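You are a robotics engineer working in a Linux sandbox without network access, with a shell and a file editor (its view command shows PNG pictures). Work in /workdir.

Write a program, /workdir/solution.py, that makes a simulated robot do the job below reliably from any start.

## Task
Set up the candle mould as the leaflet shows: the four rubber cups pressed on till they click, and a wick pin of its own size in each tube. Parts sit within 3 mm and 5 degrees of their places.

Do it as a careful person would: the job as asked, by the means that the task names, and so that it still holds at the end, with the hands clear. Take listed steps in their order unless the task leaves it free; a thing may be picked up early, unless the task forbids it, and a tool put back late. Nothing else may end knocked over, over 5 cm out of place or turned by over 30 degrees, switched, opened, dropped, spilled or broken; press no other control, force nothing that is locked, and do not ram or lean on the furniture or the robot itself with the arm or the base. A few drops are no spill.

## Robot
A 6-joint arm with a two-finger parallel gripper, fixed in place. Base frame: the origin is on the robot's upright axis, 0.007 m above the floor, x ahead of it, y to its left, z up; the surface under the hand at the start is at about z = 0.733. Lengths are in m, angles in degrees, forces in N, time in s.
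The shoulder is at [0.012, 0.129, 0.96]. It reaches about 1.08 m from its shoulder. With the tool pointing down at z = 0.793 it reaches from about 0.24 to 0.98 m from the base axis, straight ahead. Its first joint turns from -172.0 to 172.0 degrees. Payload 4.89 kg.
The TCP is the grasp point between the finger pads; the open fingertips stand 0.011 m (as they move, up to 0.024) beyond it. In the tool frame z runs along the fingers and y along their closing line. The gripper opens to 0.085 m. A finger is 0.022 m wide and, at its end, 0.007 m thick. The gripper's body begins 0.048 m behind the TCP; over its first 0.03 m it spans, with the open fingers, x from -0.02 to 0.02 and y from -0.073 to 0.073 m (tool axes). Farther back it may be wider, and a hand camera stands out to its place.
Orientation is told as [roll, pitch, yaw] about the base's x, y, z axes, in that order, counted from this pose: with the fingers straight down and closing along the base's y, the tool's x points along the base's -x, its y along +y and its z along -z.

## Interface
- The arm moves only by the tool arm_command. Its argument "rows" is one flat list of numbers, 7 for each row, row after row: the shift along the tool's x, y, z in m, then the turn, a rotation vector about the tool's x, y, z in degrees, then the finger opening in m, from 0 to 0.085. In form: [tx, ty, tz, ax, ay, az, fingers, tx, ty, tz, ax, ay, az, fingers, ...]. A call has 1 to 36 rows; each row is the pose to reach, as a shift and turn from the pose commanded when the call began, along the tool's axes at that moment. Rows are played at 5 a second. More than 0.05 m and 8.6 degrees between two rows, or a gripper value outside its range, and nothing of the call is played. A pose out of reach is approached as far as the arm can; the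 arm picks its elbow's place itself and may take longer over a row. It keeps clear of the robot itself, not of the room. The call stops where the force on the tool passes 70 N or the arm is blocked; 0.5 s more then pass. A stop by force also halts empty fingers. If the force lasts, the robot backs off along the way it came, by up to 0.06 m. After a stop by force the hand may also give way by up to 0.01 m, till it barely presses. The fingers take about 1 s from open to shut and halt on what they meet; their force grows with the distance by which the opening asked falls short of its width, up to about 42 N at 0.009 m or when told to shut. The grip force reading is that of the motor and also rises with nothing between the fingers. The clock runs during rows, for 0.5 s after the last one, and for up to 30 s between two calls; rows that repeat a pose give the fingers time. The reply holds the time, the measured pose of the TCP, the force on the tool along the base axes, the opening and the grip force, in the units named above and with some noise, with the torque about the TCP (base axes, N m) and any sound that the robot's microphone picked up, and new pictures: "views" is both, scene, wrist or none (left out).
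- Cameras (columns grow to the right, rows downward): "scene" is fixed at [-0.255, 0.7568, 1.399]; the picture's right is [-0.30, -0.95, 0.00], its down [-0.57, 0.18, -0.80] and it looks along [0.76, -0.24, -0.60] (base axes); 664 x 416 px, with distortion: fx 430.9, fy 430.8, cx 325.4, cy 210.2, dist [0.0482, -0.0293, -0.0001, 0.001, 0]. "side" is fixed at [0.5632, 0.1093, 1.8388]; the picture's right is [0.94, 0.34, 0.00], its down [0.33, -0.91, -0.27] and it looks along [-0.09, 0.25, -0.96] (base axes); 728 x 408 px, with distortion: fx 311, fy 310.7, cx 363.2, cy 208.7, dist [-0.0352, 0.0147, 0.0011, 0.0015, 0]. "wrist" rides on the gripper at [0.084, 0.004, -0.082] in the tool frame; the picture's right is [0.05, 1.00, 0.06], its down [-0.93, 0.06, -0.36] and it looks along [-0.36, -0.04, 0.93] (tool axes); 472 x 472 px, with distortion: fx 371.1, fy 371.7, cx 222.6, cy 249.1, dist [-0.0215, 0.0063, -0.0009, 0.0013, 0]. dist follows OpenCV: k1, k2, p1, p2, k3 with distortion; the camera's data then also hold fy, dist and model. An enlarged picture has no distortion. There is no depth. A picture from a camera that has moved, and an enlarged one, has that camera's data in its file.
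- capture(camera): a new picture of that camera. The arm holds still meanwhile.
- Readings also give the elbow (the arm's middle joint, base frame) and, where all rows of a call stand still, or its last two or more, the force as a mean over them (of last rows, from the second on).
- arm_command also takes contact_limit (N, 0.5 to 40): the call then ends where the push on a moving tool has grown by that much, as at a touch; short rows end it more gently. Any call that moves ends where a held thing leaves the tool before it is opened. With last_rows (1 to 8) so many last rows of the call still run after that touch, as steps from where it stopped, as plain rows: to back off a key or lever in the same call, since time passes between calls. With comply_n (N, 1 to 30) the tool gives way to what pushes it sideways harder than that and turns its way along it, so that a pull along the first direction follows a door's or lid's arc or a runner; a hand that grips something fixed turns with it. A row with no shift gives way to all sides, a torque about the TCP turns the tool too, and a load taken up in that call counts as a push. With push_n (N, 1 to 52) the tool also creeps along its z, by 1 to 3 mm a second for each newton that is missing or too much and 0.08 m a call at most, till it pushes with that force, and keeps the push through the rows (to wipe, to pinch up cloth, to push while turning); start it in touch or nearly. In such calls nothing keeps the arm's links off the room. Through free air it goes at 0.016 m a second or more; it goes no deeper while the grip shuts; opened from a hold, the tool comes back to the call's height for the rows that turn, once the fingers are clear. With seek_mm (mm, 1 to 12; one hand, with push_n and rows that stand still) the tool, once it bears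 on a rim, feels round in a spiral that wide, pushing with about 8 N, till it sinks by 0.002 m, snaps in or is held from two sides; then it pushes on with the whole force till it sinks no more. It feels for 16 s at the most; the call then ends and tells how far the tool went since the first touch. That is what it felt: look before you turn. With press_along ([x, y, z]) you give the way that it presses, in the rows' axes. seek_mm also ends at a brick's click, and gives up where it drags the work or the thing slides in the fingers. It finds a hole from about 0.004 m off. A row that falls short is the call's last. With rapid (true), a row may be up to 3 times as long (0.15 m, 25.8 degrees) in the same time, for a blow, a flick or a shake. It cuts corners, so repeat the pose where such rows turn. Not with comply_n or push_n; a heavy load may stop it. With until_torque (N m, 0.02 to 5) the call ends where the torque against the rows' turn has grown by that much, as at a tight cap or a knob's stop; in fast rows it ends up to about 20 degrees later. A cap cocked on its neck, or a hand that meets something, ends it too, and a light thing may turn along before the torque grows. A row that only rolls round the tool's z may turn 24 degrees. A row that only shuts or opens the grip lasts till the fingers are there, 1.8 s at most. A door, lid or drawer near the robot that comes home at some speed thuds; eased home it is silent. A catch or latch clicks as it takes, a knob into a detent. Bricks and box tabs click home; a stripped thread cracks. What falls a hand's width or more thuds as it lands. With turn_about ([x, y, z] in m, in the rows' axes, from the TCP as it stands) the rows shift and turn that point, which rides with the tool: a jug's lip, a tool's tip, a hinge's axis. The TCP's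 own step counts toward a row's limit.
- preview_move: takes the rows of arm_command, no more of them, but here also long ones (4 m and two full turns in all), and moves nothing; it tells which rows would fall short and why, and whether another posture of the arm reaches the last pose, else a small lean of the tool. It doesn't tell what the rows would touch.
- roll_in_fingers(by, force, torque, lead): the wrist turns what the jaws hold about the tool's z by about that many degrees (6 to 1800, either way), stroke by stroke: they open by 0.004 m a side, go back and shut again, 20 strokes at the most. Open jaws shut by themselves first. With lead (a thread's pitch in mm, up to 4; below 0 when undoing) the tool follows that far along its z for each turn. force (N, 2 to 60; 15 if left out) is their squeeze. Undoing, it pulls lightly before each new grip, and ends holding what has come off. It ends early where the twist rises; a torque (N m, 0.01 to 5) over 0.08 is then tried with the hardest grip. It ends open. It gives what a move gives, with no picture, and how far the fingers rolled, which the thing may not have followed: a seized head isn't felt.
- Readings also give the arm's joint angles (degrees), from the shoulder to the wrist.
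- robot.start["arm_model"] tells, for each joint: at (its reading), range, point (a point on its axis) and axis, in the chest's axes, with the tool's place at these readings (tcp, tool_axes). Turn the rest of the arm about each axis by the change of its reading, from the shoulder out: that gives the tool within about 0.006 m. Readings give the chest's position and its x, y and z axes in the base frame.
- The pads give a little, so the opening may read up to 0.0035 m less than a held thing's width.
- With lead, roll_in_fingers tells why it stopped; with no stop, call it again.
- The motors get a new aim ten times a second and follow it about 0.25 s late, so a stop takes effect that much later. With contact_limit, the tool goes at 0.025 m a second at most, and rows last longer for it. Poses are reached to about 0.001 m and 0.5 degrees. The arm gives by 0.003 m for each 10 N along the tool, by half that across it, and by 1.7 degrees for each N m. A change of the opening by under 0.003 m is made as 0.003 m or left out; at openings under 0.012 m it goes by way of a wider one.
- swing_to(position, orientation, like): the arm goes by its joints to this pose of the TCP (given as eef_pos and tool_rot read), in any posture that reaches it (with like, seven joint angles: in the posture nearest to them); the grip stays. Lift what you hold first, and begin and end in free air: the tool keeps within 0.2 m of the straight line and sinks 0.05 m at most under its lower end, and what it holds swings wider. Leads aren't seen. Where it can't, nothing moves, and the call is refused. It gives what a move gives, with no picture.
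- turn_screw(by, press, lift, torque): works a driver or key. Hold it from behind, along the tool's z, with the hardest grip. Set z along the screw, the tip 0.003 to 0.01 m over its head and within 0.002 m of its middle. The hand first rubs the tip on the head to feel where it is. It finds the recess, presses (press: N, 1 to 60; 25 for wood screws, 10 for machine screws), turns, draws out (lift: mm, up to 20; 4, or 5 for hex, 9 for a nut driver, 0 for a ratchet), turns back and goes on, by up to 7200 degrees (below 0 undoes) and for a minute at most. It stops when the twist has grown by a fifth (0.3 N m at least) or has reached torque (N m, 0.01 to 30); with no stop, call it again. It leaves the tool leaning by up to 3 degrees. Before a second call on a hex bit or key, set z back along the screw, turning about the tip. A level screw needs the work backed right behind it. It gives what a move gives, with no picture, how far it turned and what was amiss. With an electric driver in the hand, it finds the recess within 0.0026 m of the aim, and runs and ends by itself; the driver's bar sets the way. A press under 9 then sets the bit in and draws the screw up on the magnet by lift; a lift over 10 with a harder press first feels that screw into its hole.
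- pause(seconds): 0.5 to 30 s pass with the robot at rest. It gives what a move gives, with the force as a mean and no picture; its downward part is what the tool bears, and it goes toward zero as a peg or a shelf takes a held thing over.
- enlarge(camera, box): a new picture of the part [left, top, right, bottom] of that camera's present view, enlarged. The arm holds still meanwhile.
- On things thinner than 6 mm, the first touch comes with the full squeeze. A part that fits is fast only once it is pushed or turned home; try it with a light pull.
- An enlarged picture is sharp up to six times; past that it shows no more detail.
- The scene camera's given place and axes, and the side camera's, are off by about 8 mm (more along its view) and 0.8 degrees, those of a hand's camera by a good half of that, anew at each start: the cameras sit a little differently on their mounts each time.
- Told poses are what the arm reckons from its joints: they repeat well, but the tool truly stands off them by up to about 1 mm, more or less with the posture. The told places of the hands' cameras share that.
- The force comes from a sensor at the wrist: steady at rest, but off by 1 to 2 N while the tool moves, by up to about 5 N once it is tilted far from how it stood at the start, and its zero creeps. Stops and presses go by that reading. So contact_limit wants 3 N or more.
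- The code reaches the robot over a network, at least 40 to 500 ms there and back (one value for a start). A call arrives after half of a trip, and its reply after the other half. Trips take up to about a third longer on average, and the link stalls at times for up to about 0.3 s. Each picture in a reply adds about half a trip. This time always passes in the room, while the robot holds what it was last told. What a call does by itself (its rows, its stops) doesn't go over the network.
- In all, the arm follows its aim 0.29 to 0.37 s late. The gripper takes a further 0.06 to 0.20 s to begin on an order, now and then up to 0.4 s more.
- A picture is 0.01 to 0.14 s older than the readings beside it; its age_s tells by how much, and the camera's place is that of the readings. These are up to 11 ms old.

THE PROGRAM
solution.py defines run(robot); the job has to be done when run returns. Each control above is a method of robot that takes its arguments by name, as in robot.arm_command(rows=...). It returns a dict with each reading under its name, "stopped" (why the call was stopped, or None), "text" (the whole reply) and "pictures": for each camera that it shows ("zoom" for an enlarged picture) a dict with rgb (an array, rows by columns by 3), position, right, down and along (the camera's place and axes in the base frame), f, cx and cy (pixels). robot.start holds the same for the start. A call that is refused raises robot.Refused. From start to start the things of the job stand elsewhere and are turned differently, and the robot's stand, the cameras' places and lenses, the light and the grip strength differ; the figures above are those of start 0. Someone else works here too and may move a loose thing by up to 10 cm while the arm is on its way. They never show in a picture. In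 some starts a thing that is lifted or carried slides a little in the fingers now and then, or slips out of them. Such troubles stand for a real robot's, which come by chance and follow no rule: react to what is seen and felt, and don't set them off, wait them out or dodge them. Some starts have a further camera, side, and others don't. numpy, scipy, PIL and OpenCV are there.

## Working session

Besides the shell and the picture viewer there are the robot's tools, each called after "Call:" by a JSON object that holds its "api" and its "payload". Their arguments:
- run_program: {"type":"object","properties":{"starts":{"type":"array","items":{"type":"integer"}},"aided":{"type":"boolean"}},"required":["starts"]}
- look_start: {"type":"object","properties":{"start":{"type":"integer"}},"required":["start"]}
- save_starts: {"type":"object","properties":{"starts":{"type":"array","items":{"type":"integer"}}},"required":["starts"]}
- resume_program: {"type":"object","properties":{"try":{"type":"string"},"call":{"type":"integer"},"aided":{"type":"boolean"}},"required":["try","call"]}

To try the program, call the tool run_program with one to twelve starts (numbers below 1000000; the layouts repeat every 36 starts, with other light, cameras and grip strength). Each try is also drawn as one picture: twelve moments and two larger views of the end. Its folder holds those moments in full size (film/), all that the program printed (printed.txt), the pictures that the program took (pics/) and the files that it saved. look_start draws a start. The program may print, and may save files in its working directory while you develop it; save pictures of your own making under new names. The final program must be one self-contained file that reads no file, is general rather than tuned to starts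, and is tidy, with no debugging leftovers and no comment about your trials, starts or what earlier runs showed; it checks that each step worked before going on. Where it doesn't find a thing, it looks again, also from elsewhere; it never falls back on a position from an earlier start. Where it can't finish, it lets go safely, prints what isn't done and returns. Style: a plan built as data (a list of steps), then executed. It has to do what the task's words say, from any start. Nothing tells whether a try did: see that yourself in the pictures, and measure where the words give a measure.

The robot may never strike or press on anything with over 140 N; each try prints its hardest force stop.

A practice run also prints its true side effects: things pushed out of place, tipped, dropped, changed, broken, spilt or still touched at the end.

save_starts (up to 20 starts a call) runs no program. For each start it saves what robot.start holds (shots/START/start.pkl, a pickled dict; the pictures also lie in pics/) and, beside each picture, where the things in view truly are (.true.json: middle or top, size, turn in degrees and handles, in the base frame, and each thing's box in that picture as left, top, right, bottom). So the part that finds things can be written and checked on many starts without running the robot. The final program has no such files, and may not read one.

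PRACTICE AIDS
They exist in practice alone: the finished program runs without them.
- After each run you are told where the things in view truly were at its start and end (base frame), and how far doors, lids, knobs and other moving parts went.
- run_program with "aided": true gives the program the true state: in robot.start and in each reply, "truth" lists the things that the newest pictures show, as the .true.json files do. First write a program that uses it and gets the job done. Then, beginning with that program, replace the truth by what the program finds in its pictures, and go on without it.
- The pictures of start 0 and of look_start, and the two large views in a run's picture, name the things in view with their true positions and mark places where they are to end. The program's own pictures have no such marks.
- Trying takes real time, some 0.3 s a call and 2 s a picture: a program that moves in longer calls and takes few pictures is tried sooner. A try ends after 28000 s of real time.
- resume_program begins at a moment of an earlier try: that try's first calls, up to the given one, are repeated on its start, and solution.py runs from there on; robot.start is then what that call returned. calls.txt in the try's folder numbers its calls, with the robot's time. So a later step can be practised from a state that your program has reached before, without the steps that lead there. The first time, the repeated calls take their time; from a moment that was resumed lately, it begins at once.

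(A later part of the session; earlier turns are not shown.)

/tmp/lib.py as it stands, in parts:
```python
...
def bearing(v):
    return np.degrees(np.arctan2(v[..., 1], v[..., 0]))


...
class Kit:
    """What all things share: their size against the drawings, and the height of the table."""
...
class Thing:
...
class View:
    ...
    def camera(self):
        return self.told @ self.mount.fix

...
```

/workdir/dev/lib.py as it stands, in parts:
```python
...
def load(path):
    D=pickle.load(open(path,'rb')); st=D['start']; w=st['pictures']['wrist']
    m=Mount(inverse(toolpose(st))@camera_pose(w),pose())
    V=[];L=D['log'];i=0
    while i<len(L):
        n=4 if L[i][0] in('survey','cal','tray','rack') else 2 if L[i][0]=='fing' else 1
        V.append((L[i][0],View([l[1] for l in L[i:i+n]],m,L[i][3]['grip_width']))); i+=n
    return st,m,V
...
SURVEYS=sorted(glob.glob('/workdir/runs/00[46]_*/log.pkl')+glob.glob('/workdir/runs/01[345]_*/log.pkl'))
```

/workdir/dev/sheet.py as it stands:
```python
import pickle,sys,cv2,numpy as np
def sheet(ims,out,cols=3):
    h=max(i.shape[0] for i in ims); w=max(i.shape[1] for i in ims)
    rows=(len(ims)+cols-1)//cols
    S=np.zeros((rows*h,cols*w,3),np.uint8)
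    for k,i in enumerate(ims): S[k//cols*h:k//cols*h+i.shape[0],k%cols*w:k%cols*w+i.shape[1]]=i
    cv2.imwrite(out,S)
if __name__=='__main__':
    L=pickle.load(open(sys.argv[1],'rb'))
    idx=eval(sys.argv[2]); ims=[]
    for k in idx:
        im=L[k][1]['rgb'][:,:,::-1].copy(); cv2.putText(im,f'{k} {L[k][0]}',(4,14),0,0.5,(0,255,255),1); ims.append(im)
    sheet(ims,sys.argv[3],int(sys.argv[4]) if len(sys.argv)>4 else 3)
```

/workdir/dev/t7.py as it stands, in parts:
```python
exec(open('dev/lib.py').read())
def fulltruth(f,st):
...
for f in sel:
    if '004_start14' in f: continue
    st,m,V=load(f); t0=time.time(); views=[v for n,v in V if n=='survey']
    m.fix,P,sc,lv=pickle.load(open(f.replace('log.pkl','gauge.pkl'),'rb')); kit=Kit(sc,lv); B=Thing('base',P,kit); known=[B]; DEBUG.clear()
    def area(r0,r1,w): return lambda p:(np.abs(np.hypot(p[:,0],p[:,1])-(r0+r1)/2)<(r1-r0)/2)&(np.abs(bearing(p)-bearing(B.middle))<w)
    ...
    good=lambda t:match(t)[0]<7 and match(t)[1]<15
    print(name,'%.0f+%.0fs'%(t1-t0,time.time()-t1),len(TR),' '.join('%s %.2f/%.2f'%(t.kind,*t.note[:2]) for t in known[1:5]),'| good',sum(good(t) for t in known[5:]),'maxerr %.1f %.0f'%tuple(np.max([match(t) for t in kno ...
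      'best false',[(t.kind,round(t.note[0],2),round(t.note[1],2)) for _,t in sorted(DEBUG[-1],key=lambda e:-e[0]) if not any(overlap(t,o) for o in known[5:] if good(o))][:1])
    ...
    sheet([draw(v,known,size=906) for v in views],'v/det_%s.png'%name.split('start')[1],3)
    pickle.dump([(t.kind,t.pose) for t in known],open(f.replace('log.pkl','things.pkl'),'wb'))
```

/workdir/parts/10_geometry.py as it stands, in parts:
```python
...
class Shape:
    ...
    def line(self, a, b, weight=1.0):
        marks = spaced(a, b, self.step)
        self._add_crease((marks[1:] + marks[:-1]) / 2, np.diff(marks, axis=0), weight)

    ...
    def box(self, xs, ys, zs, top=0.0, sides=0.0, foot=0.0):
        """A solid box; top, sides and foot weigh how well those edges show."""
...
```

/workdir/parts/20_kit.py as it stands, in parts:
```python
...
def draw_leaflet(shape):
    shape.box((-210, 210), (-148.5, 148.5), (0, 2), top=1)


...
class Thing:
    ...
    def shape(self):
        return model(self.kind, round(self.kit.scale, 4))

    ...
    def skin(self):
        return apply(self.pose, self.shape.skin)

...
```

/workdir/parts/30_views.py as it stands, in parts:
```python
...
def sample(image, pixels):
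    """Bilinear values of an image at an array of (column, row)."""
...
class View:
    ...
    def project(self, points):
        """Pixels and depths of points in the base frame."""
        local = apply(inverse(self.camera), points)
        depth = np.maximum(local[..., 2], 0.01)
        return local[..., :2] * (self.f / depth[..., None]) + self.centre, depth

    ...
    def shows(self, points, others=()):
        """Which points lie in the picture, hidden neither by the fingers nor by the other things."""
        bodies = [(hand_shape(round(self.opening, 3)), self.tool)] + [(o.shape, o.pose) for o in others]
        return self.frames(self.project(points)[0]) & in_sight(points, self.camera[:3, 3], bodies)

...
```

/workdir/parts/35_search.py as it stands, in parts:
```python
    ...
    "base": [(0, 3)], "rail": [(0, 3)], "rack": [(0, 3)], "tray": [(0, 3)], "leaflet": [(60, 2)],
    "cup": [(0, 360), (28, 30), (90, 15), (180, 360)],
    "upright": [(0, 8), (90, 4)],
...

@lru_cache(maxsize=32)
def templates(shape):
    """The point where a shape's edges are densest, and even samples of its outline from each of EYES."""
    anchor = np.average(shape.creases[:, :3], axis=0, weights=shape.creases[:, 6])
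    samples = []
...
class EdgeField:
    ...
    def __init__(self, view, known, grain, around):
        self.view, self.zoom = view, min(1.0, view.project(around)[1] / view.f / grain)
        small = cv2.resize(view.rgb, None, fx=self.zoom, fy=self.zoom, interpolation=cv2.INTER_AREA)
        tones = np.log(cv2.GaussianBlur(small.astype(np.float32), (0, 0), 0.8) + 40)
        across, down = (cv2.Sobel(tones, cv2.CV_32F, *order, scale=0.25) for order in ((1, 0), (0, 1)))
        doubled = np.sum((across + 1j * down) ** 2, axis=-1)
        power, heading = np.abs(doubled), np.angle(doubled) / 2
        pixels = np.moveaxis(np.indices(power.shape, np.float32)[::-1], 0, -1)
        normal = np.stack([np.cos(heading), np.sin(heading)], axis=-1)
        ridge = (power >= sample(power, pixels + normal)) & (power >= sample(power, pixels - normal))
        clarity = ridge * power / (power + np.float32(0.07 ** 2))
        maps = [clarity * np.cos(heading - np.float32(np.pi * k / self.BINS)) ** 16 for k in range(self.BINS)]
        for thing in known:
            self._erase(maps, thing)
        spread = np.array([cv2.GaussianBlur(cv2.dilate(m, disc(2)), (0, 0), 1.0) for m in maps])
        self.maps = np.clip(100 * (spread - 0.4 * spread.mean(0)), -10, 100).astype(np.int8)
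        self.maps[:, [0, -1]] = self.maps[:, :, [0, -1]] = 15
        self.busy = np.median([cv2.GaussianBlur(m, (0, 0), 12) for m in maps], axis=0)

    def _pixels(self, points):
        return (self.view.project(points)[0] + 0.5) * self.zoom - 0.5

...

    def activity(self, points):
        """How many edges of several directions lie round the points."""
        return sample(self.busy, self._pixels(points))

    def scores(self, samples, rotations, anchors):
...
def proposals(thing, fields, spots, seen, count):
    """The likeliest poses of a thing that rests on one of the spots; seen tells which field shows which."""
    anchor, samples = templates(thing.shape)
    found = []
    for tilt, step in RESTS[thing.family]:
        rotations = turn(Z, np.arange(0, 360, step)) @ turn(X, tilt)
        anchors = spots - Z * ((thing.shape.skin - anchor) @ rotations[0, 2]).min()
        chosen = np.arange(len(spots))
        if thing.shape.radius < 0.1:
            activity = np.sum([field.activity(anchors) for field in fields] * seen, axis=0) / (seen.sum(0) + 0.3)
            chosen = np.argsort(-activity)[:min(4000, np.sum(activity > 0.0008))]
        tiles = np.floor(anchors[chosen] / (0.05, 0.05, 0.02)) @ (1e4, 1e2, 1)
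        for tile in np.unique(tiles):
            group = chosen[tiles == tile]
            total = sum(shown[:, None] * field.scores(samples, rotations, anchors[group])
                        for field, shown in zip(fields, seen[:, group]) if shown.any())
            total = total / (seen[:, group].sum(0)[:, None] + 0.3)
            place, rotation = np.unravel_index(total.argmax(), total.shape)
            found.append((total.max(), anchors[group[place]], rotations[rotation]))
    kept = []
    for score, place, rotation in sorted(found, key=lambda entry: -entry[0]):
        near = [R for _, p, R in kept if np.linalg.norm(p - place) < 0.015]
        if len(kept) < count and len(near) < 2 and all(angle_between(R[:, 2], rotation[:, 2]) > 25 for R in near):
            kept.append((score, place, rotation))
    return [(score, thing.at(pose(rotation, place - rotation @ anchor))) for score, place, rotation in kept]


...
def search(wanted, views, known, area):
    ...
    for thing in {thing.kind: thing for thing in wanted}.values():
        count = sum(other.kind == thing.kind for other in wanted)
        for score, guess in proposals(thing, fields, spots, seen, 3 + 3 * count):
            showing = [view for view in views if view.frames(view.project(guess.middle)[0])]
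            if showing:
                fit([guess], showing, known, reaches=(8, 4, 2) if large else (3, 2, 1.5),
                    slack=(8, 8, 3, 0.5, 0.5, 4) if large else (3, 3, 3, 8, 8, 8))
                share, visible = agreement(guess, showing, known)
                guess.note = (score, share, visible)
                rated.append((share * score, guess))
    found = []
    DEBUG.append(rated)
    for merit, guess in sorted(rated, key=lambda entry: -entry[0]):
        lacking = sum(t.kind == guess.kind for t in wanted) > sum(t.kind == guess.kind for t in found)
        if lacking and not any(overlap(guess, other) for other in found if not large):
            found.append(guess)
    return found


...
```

View /workdir/v/det_38.png

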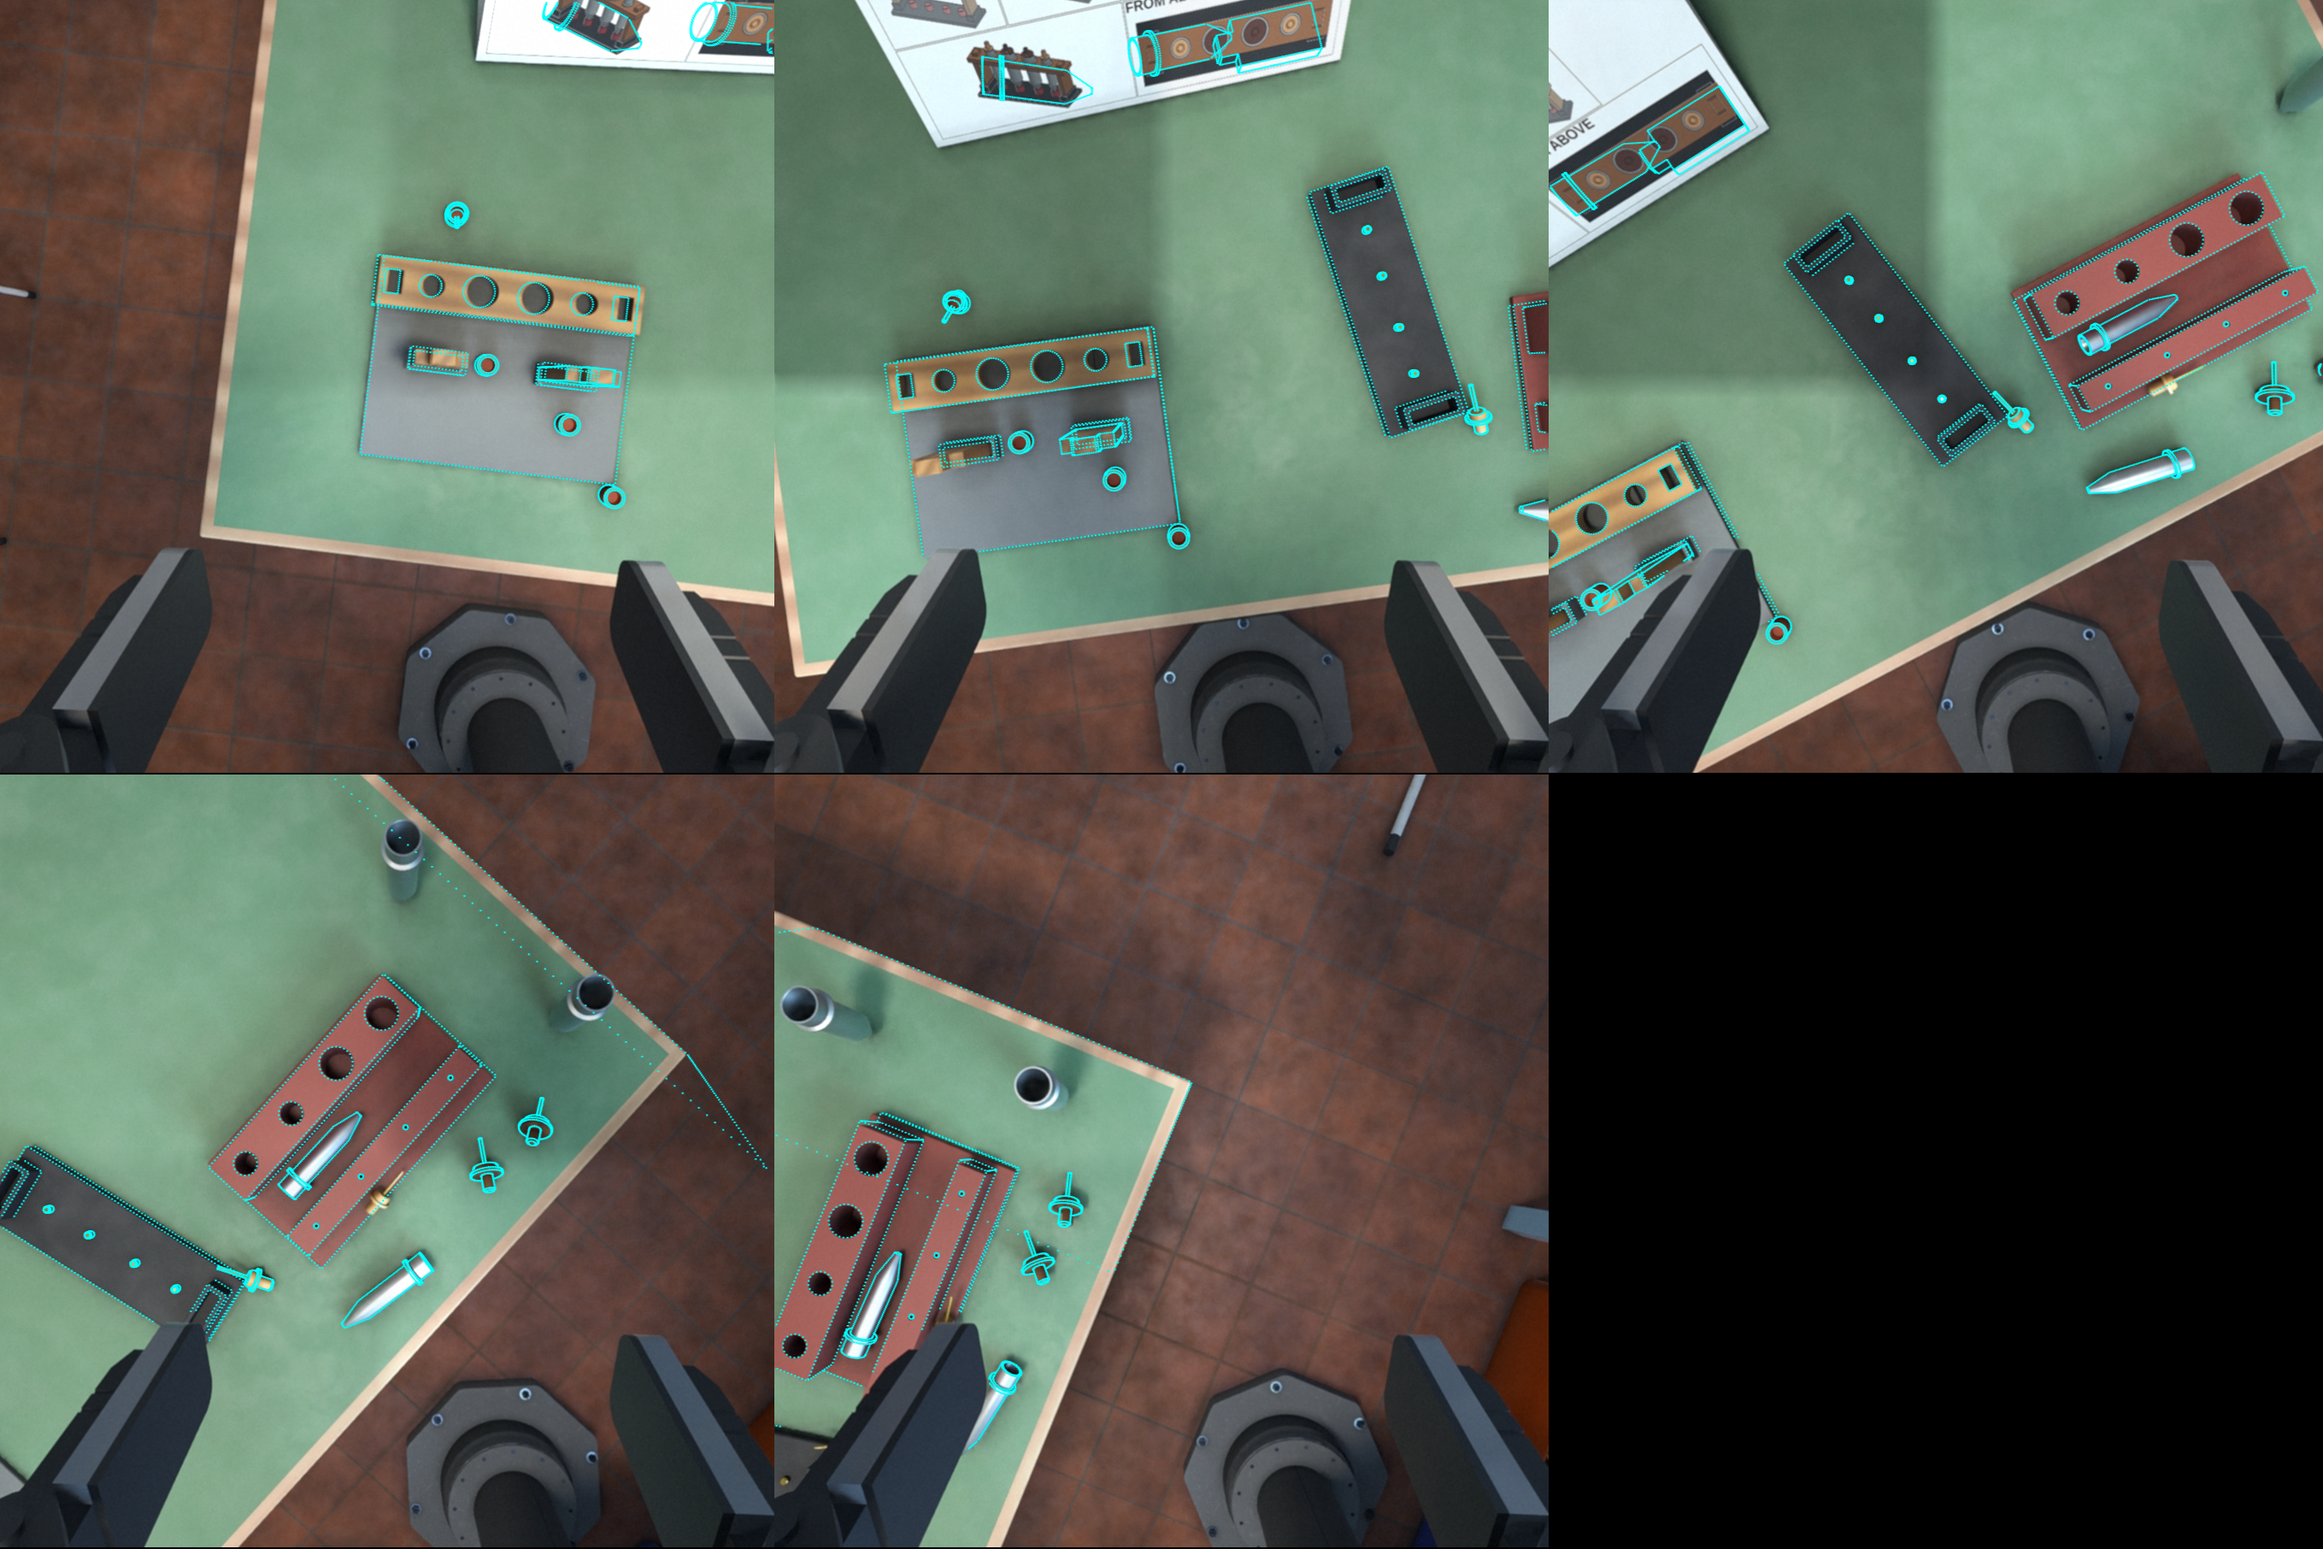

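```bash
cd /workdir && python - <<'EOF'
p='/workdir/parts/20_kit.py'; s=open(p).read()
s=s.replace('''    shape.box((-210, 210), (-148.5, 148.5), (0, 2), top=1)
''','''    shape.box((-210, 210), (0, 297), (0, 2))
    shape.line((-210, 0, 2), (210, 0, 2))
    for x in (-210, 210):
        shape.line((x, 0, 2), (x, 130, 2), 2)
''')
open(p,'w').write(s)
p='/workdir/parts/35_search.py'; s=open(p).read()
s=s.replace('''        if thing.shape.radius < 0.1:
            activity = np.sum([field.activity(anchors) for field in fields] * seen, axis=0) / (seen.sum(0) + 0.3)
            chosen = np.argsort(-activity)[:min(4000, np.sum(activity > 0.0008))]
''','''        promise = np.sum([field.promise(thing, anchors) for field in fields] * seen, axis=0) / (seen.sum(0) + 0.3)
        chosen = np.argsort(-promise)[:min(2500, np.sum(promise > 0.02 * promise.max()))]
''').replace("        chosen = np.arange(len(spots))\n","")
s=s.replace('''    def activity(self, points):
        """How many edges of several directions lie round the points."""
        return sample(self.busy, self._pixels(points))
''','''    def promise(self, thing, points):
        """How much of a thing's colour lies round the points; for a small thing, also how many edges."""
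        if thing.kind not in self._promise:
            tinted = cv2.GaussianBlur(likeness(thing.kind, self.colours), (0, 0), 7)
            self._promise[thing.kind] = tinted if thing.shape.radius > 0.1 else tinted * self.busy
        return sample(self._promise[thing.kind], self._pixels(points))
''').replace('''        tones = np.log(cv2.GaussianBlur(small.astype(np.float32), (0, 0), 0.8) + 40)
''','''        self.colours, self._promise = cv2.GaussianBlur(small.astype(np.float32), (0, 0), 0.8), {}
        tones = np.log(self.colours + 40)
''')
s=s.replace('''

@lru_cache(maxsize=32)
def templates''','''
# The colours of the kinds: bounds on the logs of red over green, of green over blue, and of green.
TINTS = {
    "base": [(-0.3, 0.25), (-0.35, 0.25), (0, 4.8)],
    "leaflet": [(-0.12, 0.15), (-0.2, 0.15), (5.0, 6)],
    "tray": [(-0.15, 0.15), (-0.3, 0.15), (3.8, 5.4)],
    "rack": [(0.4, 2), (-0.2, 0.4), (0, 6)],
    "cup": [(0.6, 3), (-0.3, 0.8), (0, 6)],
    "rail": [(0.1, 0.6), (0.25, 1.5), (0, 6)],
    "upright": [(0.1, 0.6), (0.2, 1.5), (0, 6)],
    "slim pin": [(0.05, 0.6), (0.15, 1.5), (0, 6)],
    "stout pin": [(0.05, 0.8), (-0.1, 1.0), (0, 4.7)],
    "slim tube": [(-0.3, 0.3), (-0.5, 0.1), (0, 6)],
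    "stout tube": [(-0.3, 0.3), (-0.5, 0.1), (0, 6)],
}


def likeness(kind, colours):
    """How well colours suit a kind of thing, from 0 to 1."""
    red, green, blue = np.moveaxis(np.log(colours + np.float32(10)), -1, 0)
    beyond = sum((value - np.clip(value, *bounds)) ** 2
                 for value, bounds in zip((red - green, green - blue, green), TINTS[kind]))
    return 1 / (1 + beyond / np.float32(0.08 ** 2))


@lru_cache(maxsize=32)
def templates''')
s=s.replace('''                guess.note = (score, share, visible)
                rated.append((share * score, guess))
''','''                colours = np.vstack([sample(view.rgb, view.project(guess.skin[view.shows(guess.skin, known)])[0])
                                     for view in showing] + [np.zeros((1, 3))])
                tint = likeness(guess.kind, colours).mean()
                guess.note = (score, share, tint); guess.colours = colours
                rated.append((share * score * min(1, tint / 0.5), guess))
''')
s=s.replace("guess.skin[view.shows(guess.skin, known)]","skin[view.shows(skin, known)]").replace("                colours = np.vstack","                skin = guess.skin[::len(guess.skin) // 300 + 1]\n                colours = np.vstack")
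s=s.replace('''"cup": [(0, 360), (28, 30), (90, 15), (180, 360)]''','''"cup": [(0, 360), (28, 30), (90, 15)]''')
open(p,'w').write(s)
p='/workdir/dev/t7.py'; s=open(p).read()
s+='''    pickle.dump([(t.kind,t.colours) for i,t in enumerate(known) if 0<i<5 or i and good(t)],open(f.replace('log.pkl','colours.pkl'),'wb'))
'''
s=s.replace("round(t.note[1],2))","round(t.note[1],2),round(t.note[2],2))").replace("'%s %.2f/%.2f'%(t.kind,*t.note[:2])","'%s %.2f/%.2f/%.2f'%(t.kind[:4],*t.note)")
open(p,'w').write(s)
EOF
(python dev/t7.py a > /tmp/a.txt 2>&1 & python dev/t7.py b > /tmp/b.txt 2>&1; wait); cat /tmp/a.txt /tmp/b.txt
```

```text
004_start1 6+10s 16 leaf 0.52/0.72/0.35 rail 0.57/0.78/0.75 rack 0.55/0.72/0.96 tray 0.43/0.41/0.82 | good 14 maxerr 6.3 14 weakest [('slim tube', 0.44, 0.49, 0.64)] best false [('cup', 0.36, 0.69, 0.75)]
004_start21 7+10s 16 leaf 0.55/0.66/0.07 rail 0.61/0.86/0.70 rack 0.58/0.71/0.93 tray 0.45/0.44/0.83 | good 13 maxerr 6.7 2 weakest [('stout tube', 0.31, 0.65, 0.62)] best false [('slim tube', 0.39, 0.58, 0.8)]
    BAD slim tube [0.616 0.438 0.756] 90 [0.39 0.58 0.8 ] [7. 0.]
    MISSED slim pewter tube [0.617, 0.436, 0.763] 90
006_start36 7+10s 16 leaf 0.48/0.89/0.68 rail 0.50/0.88/0.72 rack 0.39/0.50/0.75 tray 0.36/0.71/0.88 | good 14 maxerr 6.3 3 weakest [('upright', 0.36, 0.56, 0.82)] best false [('cup', 0.43, 0.55, 0.72)]
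006_start39 8+10s 16 leaf 0.56/0.79/0.17 rail 0.54/0.78/0.73 rack 0.58/0.73/0.91 tray 0.39/0.44/0.88 | good 14 maxerr 1.7 1 weakest [('upright', 0.35, 0.68, 0.72)] best false [('upright', 0.45, 0.47, 0.52)]
006_start42 7+9s 16 leaf 0.55/0.71/0.16 rail 0.50/0.85/0.60 rack 0.63/0.75/0.94 tray 0.43/0.44/0.90 | good 13 maxerr 2.6 1 weakest [('upright', 0.39, 0.68, 0.5)] best false [('upright', 0.44, 0.6, 0.42)]
    BAD upright [0.757 0.757 0.751] 92 [0.44 0.6  0.42] [374.  92.]
    MISSED oak upright [0.311, 0.714, 0.805] 0
006_start44 8+10s 16 leaf 0.59/0.78/0.07 rail 0.52/0.78/0.80 rack 0.56/0.72/0.85 tray 0.39/0.59/0.83 | good 11 maxerr 1.8 1 weakest [('upright', 0.27, 0.7, 0.91)] best false [('cup', 0.54, 0.65, 0.39)]
    BAD cup [0.389 0.566 0.753] 20 [0.54 0.65 0.39] [ 3. 20.]
    BAD slim pin [0.392 0.568 0.763] 171 [0.46 0.57 0.69] [510.  61.]
    BAD stout pin [0.769 0.22  0.76 ] 108 [0.31 0.37 0.71] [ 60. 108.]
    MISSED stout wick pin [0.775, 0.162, 0.774] 0
    MISSED slim wick pin [0.768, 0.222, 0.758] 110
    MISSED rubber cup [0.392, 0.566, 0.751] 0
006_start46 7+9s 16 leaf 0.59/0.21/0.51 rail 0.43/0.75/0.74 rack 0.56/0.68/0.94 tray 0.41/0.62/0.89 | good 10 maxerr 2.5 1 weakest [('upright', 0.35, 0.55, 0.83)] best false [('stout pin', 0.55, 0.67, 0.75)]
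    BAD stout pin [0.675 0.15  0.776] 12 [0.55 0.67 0.75] [119.  56.]
    BAD slim pin [0.708 0.266 0.763] 67 [0.34 0.46 0.61] [76. 26.]
    BAD slim pin [0.645 0.225 0.766] 109 [0.33 0.4  0.86] [ 3. 16.]
    BAD stout tube [0.532 1.019 0.764] 89 [0.28 0.35 0.86] [897.  89.]
    MISSED slim wick pin [0.535, 0.325, 0.763] 110
    MISSED stout pewter tube [0.696, 0.138, 0.802] 0
    MISSED stout wick pin [0.71, 0.264, 0.767] 68
    MISSED slim wick pin [0.645, 0.224, 0.763] 93
006_start48 6+10s 16 leaf 0.53/0.56/0.85 rail 0.59/0.58/0.83 rack 0.56/0.77/0.93 tray 0.41/0.60/0.85 | good 14 maxerr 6.1 3 weakest [('slim tube', 0.37, 0.52, 0.88)] best false [('slim pin', 0.51, 0.46, 0.73)]
    MISSED holed rail [0.465, 0.754, 0.77] 0
004_start4 5+11s 16 leaf 0.52/0.88/0.76 rail 0.55/0.66/0.81 rack 0.57/0.78/0.94 tray 0.41/0.44/0.87 | good 13 maxerr 5.5 8 weakest [('upright', 0.34, 0.64, 0.93)] best false [('cup', 0.58, 0.66, 0.57)]
    BAD cup [0.153 0.716 0.737] 1 [0.58 0.66 0.57] [8. 1.]
    MISSED holed rail [0.419, 0.741, 0.758] 0
    MISSED rubber cup [0.157, 0.713, 0.744] 0
006_start38 8+12s 16 leaf 0.57/0.77/0.38 rail 0.51/0.71/0.74 rack 0.65/0.71/0.90 tray 0.41/0.38/0.90 | good 11 maxerr 3.7 6 weakest [('slim tube', 0.34, 0.38, 0.85)] best false [('slim pin', 0.45, 0.42, 0.71)]
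    BAD slim pin [0.385 0.877 0.763] 145 [0.45 0.42 0.71] [533.  35.]
    BAD stout tube [0.61  0.956 0.763] 73 [0.32 0.38 0.93] [816.  73.]
    BAD stout tube [0.753 0.853 0.762] 75 [0.28 0.33 0.64] [657.  75.]
    MISSED stout pewter tube [0.908, 0.099, 0.795] 0
    MISSED stout pewter tube [1.036, 0.261, 0.795] 0
    MISSED slim wick pin [0.735, 0.274, 0.764] 110
006_start41 7+12s 16 leaf 0.60/0.80/0.06 rail 0.44/0.71/0.74 rack 0.58/0.71/0.94 tray 0.38/0.59/0.89 | good 14 maxerr 4.5 1 weakest [('upright', 0.32, 0.67, 0.81)] best false [('upright', 0.39, 0.5, 0.49)]
    MISSED holed rail [0.413, 0.741, 0.753] 0
006_start43 6+11s 16 leaf 0.56/0.83/0.29 rail 0.54/0.68/0.75 rack 0.57/0.77/0.92 tray 0.46/0.57/0.88 | good 14 maxerr 2.3 1 weakest [('slim tube', 0.47, 0.56, 0.99)] best false [('slim pin', 0.45, 0.46, 0.86)]
    MISSED holed rail [0.378, 0.792, 0.751] 0
006_start45 6+10s 16 leaf 0.58/0.72/0.11 rail 0.51/0.83/0.67 rack 0.51/0.76/0.94 tray 0.41/0.60/0.88 | good 14 maxerr 2.3 6 weakest [('slim tube', 0.41, 0.46, 0.99)] best false [('upright', 0.49, 0.59, 0.4)]
006_start47 6+9s 16 leaf 0.57/0.70/0.11 rail 0.53/0.84/0.71 rack 0.55/0.76/0.94 tray 0.39/0.47/0.86 | good 13 maxerr 2.6 4 weakest [('upright', 0.31, 0.68, 0.94)] best false [('cup', 0.37, 0.68, 0.76)]
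    BAD upright [0.694 0.777 0.743] 90 [0.42 0.53 0.49] [420.  90.]
    MISSED oak upright [0.296, 0.651, 0.794] 0
006_start49 7+12s 16 leaf 0.49/0.86/0.69 rail 0.45/0.64/0.86 rack 0.60/0.73/0.94 tray 0.40/0.48/0.86 | good 13 maxerr 1.7 1 weakest [('upright', 0.42, 0.64, 0.91)] best false [('slim tube', 0.36, 0.49, 0.99)]
    BAD upright [0.651 0.804 0.788] 89 [0.3  0.52 0.48] [287.  89.]
    MISSED oak upright [0.303, 0.756, 0.801] 0
    MISSED holed rail [0.405, 0.764, 0.761] 0
```

```bash
cd /workdir && python - <<'EOF'
exec(open('dev/lib.py').read())
for f in SURVEYS:
    if '004_start14' in f: continue
    T=dict(pickle.load(open(f.replace('log.pkl','things.pkl'),'rb'))); lv=T['base'][2,3]
    print(f.split('/')[3],'leaf r %.2f z %.0f yaw %.0f |'%(np.hypot(*T['leaflet'][:2,3]),(T['leaflet'][2,3]-lv)*1000,bearing(T['leaflet'][:3,1])-bearing(T['leaflet'][:3,3])),[(k,round((T[k][2,3]-lv)*1000),round(bearing(T[k][:3,0]))) for k in('rail','tray','rack')])
a=cv2.imread('v/det_41.png')[:906,906:1812]; b=cv2.imread('v/det_46.png')[906:,:906]
sheet([cv2.resize(a,(700,700),interpolation=cv2.INTER_AREA),cv2.resize(b[250:700,150:600],(700,700))],'v/x.png',2)
EOF
```

```text
004_start1 leaf r 1.10 z 1 yaw -201 | [('rail', 12, -46), ('tray', -3, -46), ('rack', -2, -47)]
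004_start21 leaf r 1.10 z 0 yaw -181 | [('rail', 14, 136), ('tray', -3, -44), ('rack', 0, -48)]
004_start4 leaf r 1.03 z 11 yaw -12 | [('rail', 8, 137), ('tray', 3, 137), ('rack', -1, -43)]
006_start36 leaf r 1.04 z -5 yaw -5 | [('rail', 14, 132), ('tray', -4, -48), ('rack', 0, -51)]
006_start38 leaf r 1.06 z -1 yaw 130 | [('rail', 11, 138), ('tray', 3, -42), ('rack', -1, -42)]
006_start39 leaf r 1.08 z -0 yaw -194 | [('rail', 12, 131), ('tray', -3, -49), ('rack', -1, -49)]
006_start41 leaf r 1.06 z 3 yaw -194 | [('rail', 9, 137), ('tray', -2, -43), ('rack', 0, -47)]
006_start42 leaf r 1.04 z 0 yaw -185 | [('rail', 15, 139), ('tray', -4, -40), ('rack', -2, -38)]
006_start43 leaf r 1.13 z -1 yaw -173 | [('rail', 8, -41), ('tray', -1, -41), ('rack', -1, -39)]
006_start44 leaf r 1.08 z 1 yaw -185 | [('rail', 12, -51), ('tray', -3, -51), ('rack', 0, -50)]
006_start45 leaf r 1.06 z 0 yaw -185 | [('rail', 13, 136), ('tray', -1, -44), ('rack', -1, -44)]
006_start46 leaf r 1.09 z -0 yaw -204 | [('rail', 12, -46), ('tray', -1, -46), ('rack', 0, -46)]
006_start47 leaf r 1.03 z 1 yaw -191 | [('rail', 13, 141), ('tray', 1, -39), ('rack', -1, -38)]
006_start48 leaf r 1.12 z -0 yaw -192 | [('rail', 9, -51), ('tray', -3, -51), ('rack', -1, -50)]
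006_start49 leaf r 1.04 z 12 yaw -13 | [('rail', 8, -44), ('tray', -2, -44), ('rack', -1, -43)]
```

View /workdir/v/x.png

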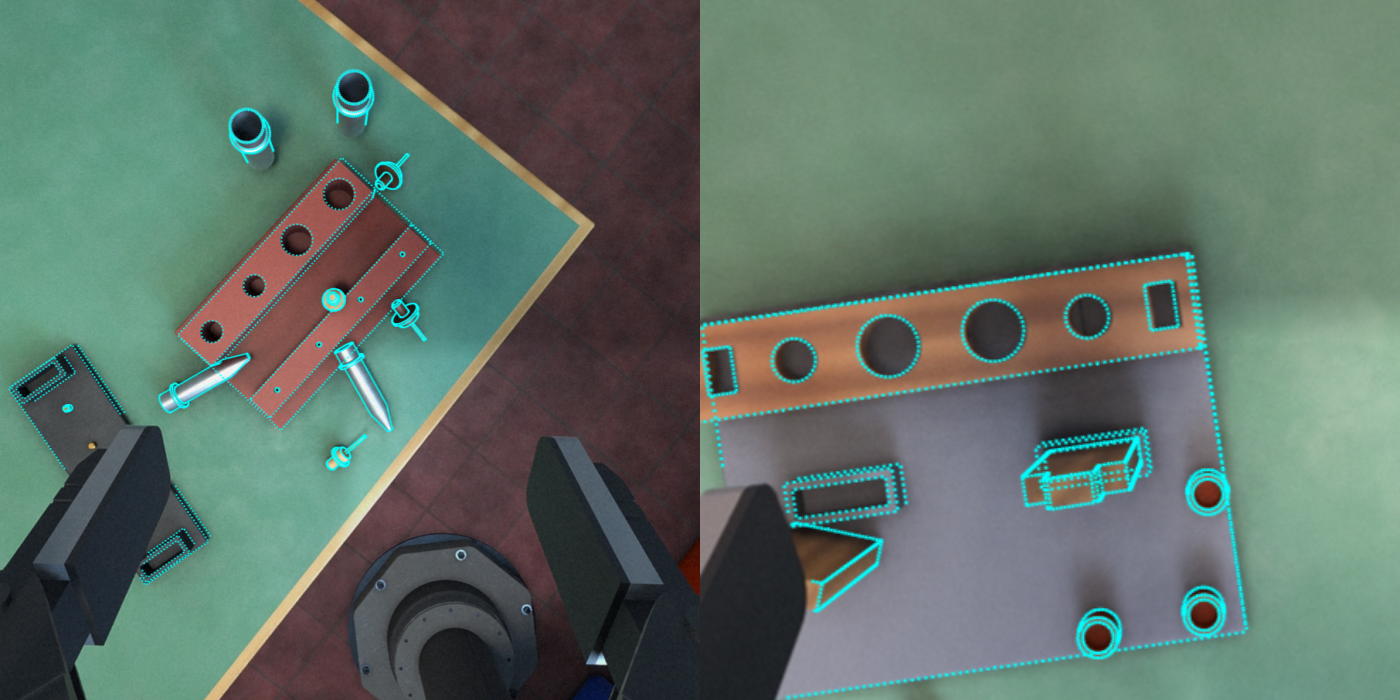

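```bash
cd /workdir && cat > dev/t8.py <<'EOF'
exec(open('dev/lib.py').read())
D={}
for f in SURVEYS:
    if '004_start14' in f: continue
    for k,c in pickle.load(open(f.replace('log.pkl','colours.pkl'),'rb')):
        l=np.log(c+10); D.setdefault(k,[]).append(np.percentile(np.column_stack([l[:,0]-l[:,1],l[:,1]-l[:,2],l[:,1]]),[25,50,75],axis=0))
for k,v in D.items():
    v=np.array(v); print('%-11s'%k,len(v),' | '.join('%.2f [%.2f %.2f %.2f] %.2f'%(v[:,0,i].min(),v[:,1,i].min(),np.median(v[:,1,i]),v[:,1,i].max(),v[:,2,i].max()) for i in range(3)))
EOF
python dev/t8.py; cat > dev/t9.py <<'EOF'
exec(open('dev/lib.py').read())
ims=[]
for s,c in[(38,[0.385,0.877,0.75]),(44,[0.392, 0.566, 0.751]),(44,[0.775, 0.162, 0.774]),(44,[0.768, 0.222, 0.758]),(46,[0.535, 0.325, 0.763]),(46,[0.696, 0.138, 0.802]),(46,[0.71, 0.264, 0.767]),(46,[0.645, 0.224, 0.763])]:
    f=f'runs/006_start{s}/log.pkl'; st,m,V=load(f); m.fix=pickle.load(open(f.replace('log.pkl','gauge.pkl'),'rb'))[0]
    vs=sorted([v for n,v in V if n=='survey'],key=lambda v:np.linalg.norm(v.camera[:2,3]-c[:2]))[:3]
    ims.append([cv2.resize(cv2.getRectSubPix(v.rgb[:,:,::-1].copy(),(130,130),tuple(v.project(np.array(c))[0])),(200,200),interpolation=cv2.INTER_CUBIC) for v in vs])
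sheet([r[k] for k in range(3) for r in ims],'v/x.png',8)
EOF
python dev/t9.py
```

```text
leaflet     15 -0.45 [-0.43 -0.23 -0.02] 0.14 | -0.09 [-0.08 0.09 0.23] 0.24 | 4.56 [4.69 4.92 5.43] 5.45
rail        15 0.10 [0.15 0.27 0.44] 0.46 | 0.07 [0.21 0.25 0.40] 0.49 | 4.36 [4.58 4.80 4.96] 5.13
rack        15 0.31 [0.42 0.55 0.77] 0.82 | -0.16 [-0.13 0.05 0.21] 0.24 | 3.99 [4.32 4.55 4.76] 4.97
tray        15 -0.16 [-0.13 -0.05 0.13] 0.18 | -0.13 [-0.12 -0.02 0.06] 0.11 | 4.54 [4.80 4.90 5.20] 5.37
cup         58 -0.04 [0.33 0.57 0.86] 0.99 | -0.15 [-0.12 0.09 0.30] 0.42 | 3.40 [4.06 4.46 4.96] 5.13
stout tube  27 -0.43 [-0.37 -0.17 0.16] 0.34 | -0.14 [-0.09 -0.02 0.07] 0.13 | 3.78 [4.32 4.62 4.81] 5.15
stout pin   28 -0.17 [0.09 0.21 0.44] 0.54 | 0.03 [0.08 0.15 0.20] 0.27 | 3.81 [4.03 4.29 4.64] 4.88
slim pin    26 -0.01 [0.04 0.17 0.36] 0.44 | 0.15 [0.20 0.28 0.36] 0.45 | 4.16 [4.43 4.89 5.26] 5.42
slim tube   29 -0.37 [-0.29 -0.07 0.23] 0.58 | -0.16 [-0.12 -0.02 0.06] 0.09 | 3.91 [4.41 4.74 5.11] 5.43
upright     27 0.07 [0.12 0.21 0.43] 0.47 | 0.04 [0.11 0.24 0.35] 0.40 | 4.17 [4.36 4.70 5.12] 5.37
```

View /workdir/v/x.png

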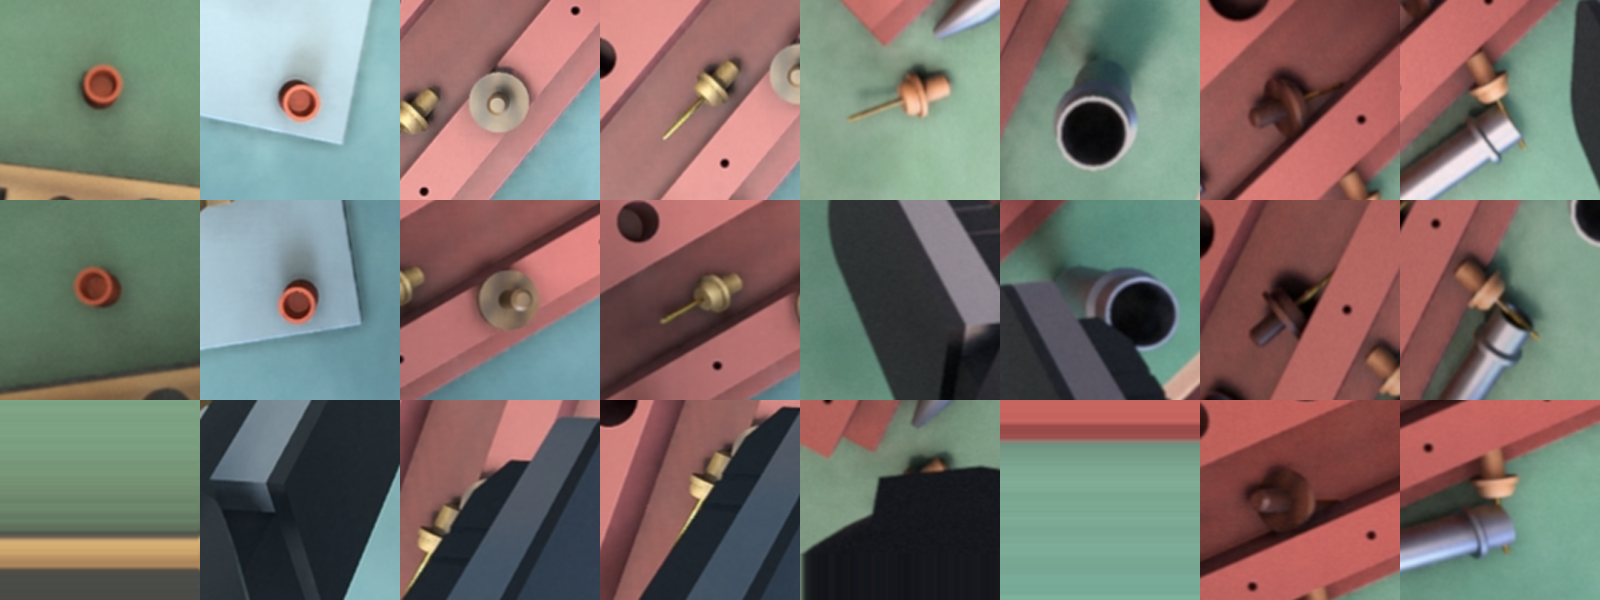

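```bash
cd /workdir && cat > dev/t8.py <<'EOF'
exec(open('dev/lib.py').read())
def L(c): l=np.log(c+10.); return np.column_stack([l[:,0]-l[:,1],l[:,1]-l[:,2],l[:,1]])
R={}
for f in SURVEYS:
    if '004_start14' in f: continue
    st,m,V=load(f); m.fix,P,sc,lv=pickle.load(open(f.replace('log.pkl','gauge.pkl'),'rb')); B=Thing('base',P,Kit(sc,lv))
    b=np.median(L(np.vstack([sample(v.rgb,v.project(B.skin[v.shows(B.skin)])[0]) for n,v in V[-3:]])),0)
    C=pickle.load(open(f.replace('log.pkl','colours.pkl'),'rb')); d=dict(C)
    for name,ref in dict(none=0*b,base=b,tray=np.median(L(d['tray']),0),rail=np.median(L(d['rail']),0),rack=np.median(L(d['rack']),0)).items():
        for k,c in C: R.setdefault(name,{}).setdefault(k,[]).append(np.median(L(c),0)-ref)
        R[name].setdefault('base',[]).append(b-ref)
for k in R['none']:
    print('%-11s'%k,' || '.join(n+' '+' | '.join('%5.2f %5.2f'%(np.min(R[n][k],0)[i],np.max(R[n][k],0)[i]) for i in range(3)) for n in('none','base','tray')))
EOF
python dev/t8.py
```

```text
leaflet     none -0.43 -0.02 | -0.08  0.23 |  4.69  5.43 || base -0.34 -0.01 | -0.02  0.30 |  0.16  1.10 || tray -0.32  0.01 | -0.05  0.28 | -0.51  0.61
rail        none  0.15  0.44 |  0.21  0.40 |  4.58  4.96 || base  0.23  0.39 |  0.24  0.43 |  0.13  0.46 || tray  0.24  0.41 |  0.21  0.41 | -0.33 -0.01
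rack        none  0.42  0.77 | -0.13  0.21 |  4.32  4.76 || base  0.49  0.75 | -0.07  0.29 | -0.14  0.25 || tray  0.51  0.76 | -0.12  0.27 | -0.51 -0.26
tray        none -0.13  0.13 | -0.12  0.06 |  4.80  5.20 || base -0.03  0.01 |  0.01  0.05 |  0.36  0.69 || tray  0.00  0.00 |  0.00  0.00 |  0.00  0.00
cup         none  0.33  0.86 | -0.12  0.30 |  4.06  4.96 || base  0.42  0.90 | -0.07  0.34 | -0.30  0.45 || tray  0.44  0.90 | -0.09  0.31 | -0.77 -0.18
stout tube  none -0.37  0.16 | -0.09  0.07 |  4.32  4.81 || base -0.26  0.04 | -0.02  0.12 | -0.15  0.35 || tray -0.24  0.04 | -0.04  0.09 | -0.59 -0.13
stout pin   none  0.09  0.44 |  0.08  0.20 |  4.03  4.64 || base  0.16  0.41 |  0.13  0.27 | -0.36  0.19 || tray  0.18  0.42 |  0.11  0.25 | -0.85 -0.30
slim pin    none  0.04  0.36 |  0.20  0.36 |  4.43  5.26 || base  0.10  0.35 |  0.25  0.39 |  0.10  0.80 || tray  0.11  0.36 |  0.21  0.37 | -0.39  0.34
slim tube   none -0.29  0.23 | -0.12  0.06 |  4.41  5.11 || base -0.18  0.08 | -0.03  0.07 | -0.08  0.72 || tray -0.16  0.10 | -0.06  0.04 | -0.67  0.21
upright     none  0.12  0.43 |  0.11  0.35 |  4.36  5.12 || base  0.20  0.30 |  0.21  0.38 |  0.01  0.53 || tray  0.21  0.30 |  0.19  0.36 | -0.50  0.00
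base        none -0.11  0.15 | -0.16  0.03 |  4.33  4.69 || base  0.00  0.00 |  0.00  0.00 |  0.00  0.00 || tray -0.01  0.03 | -0.05 -0.01 | -0.69 -0.36
```

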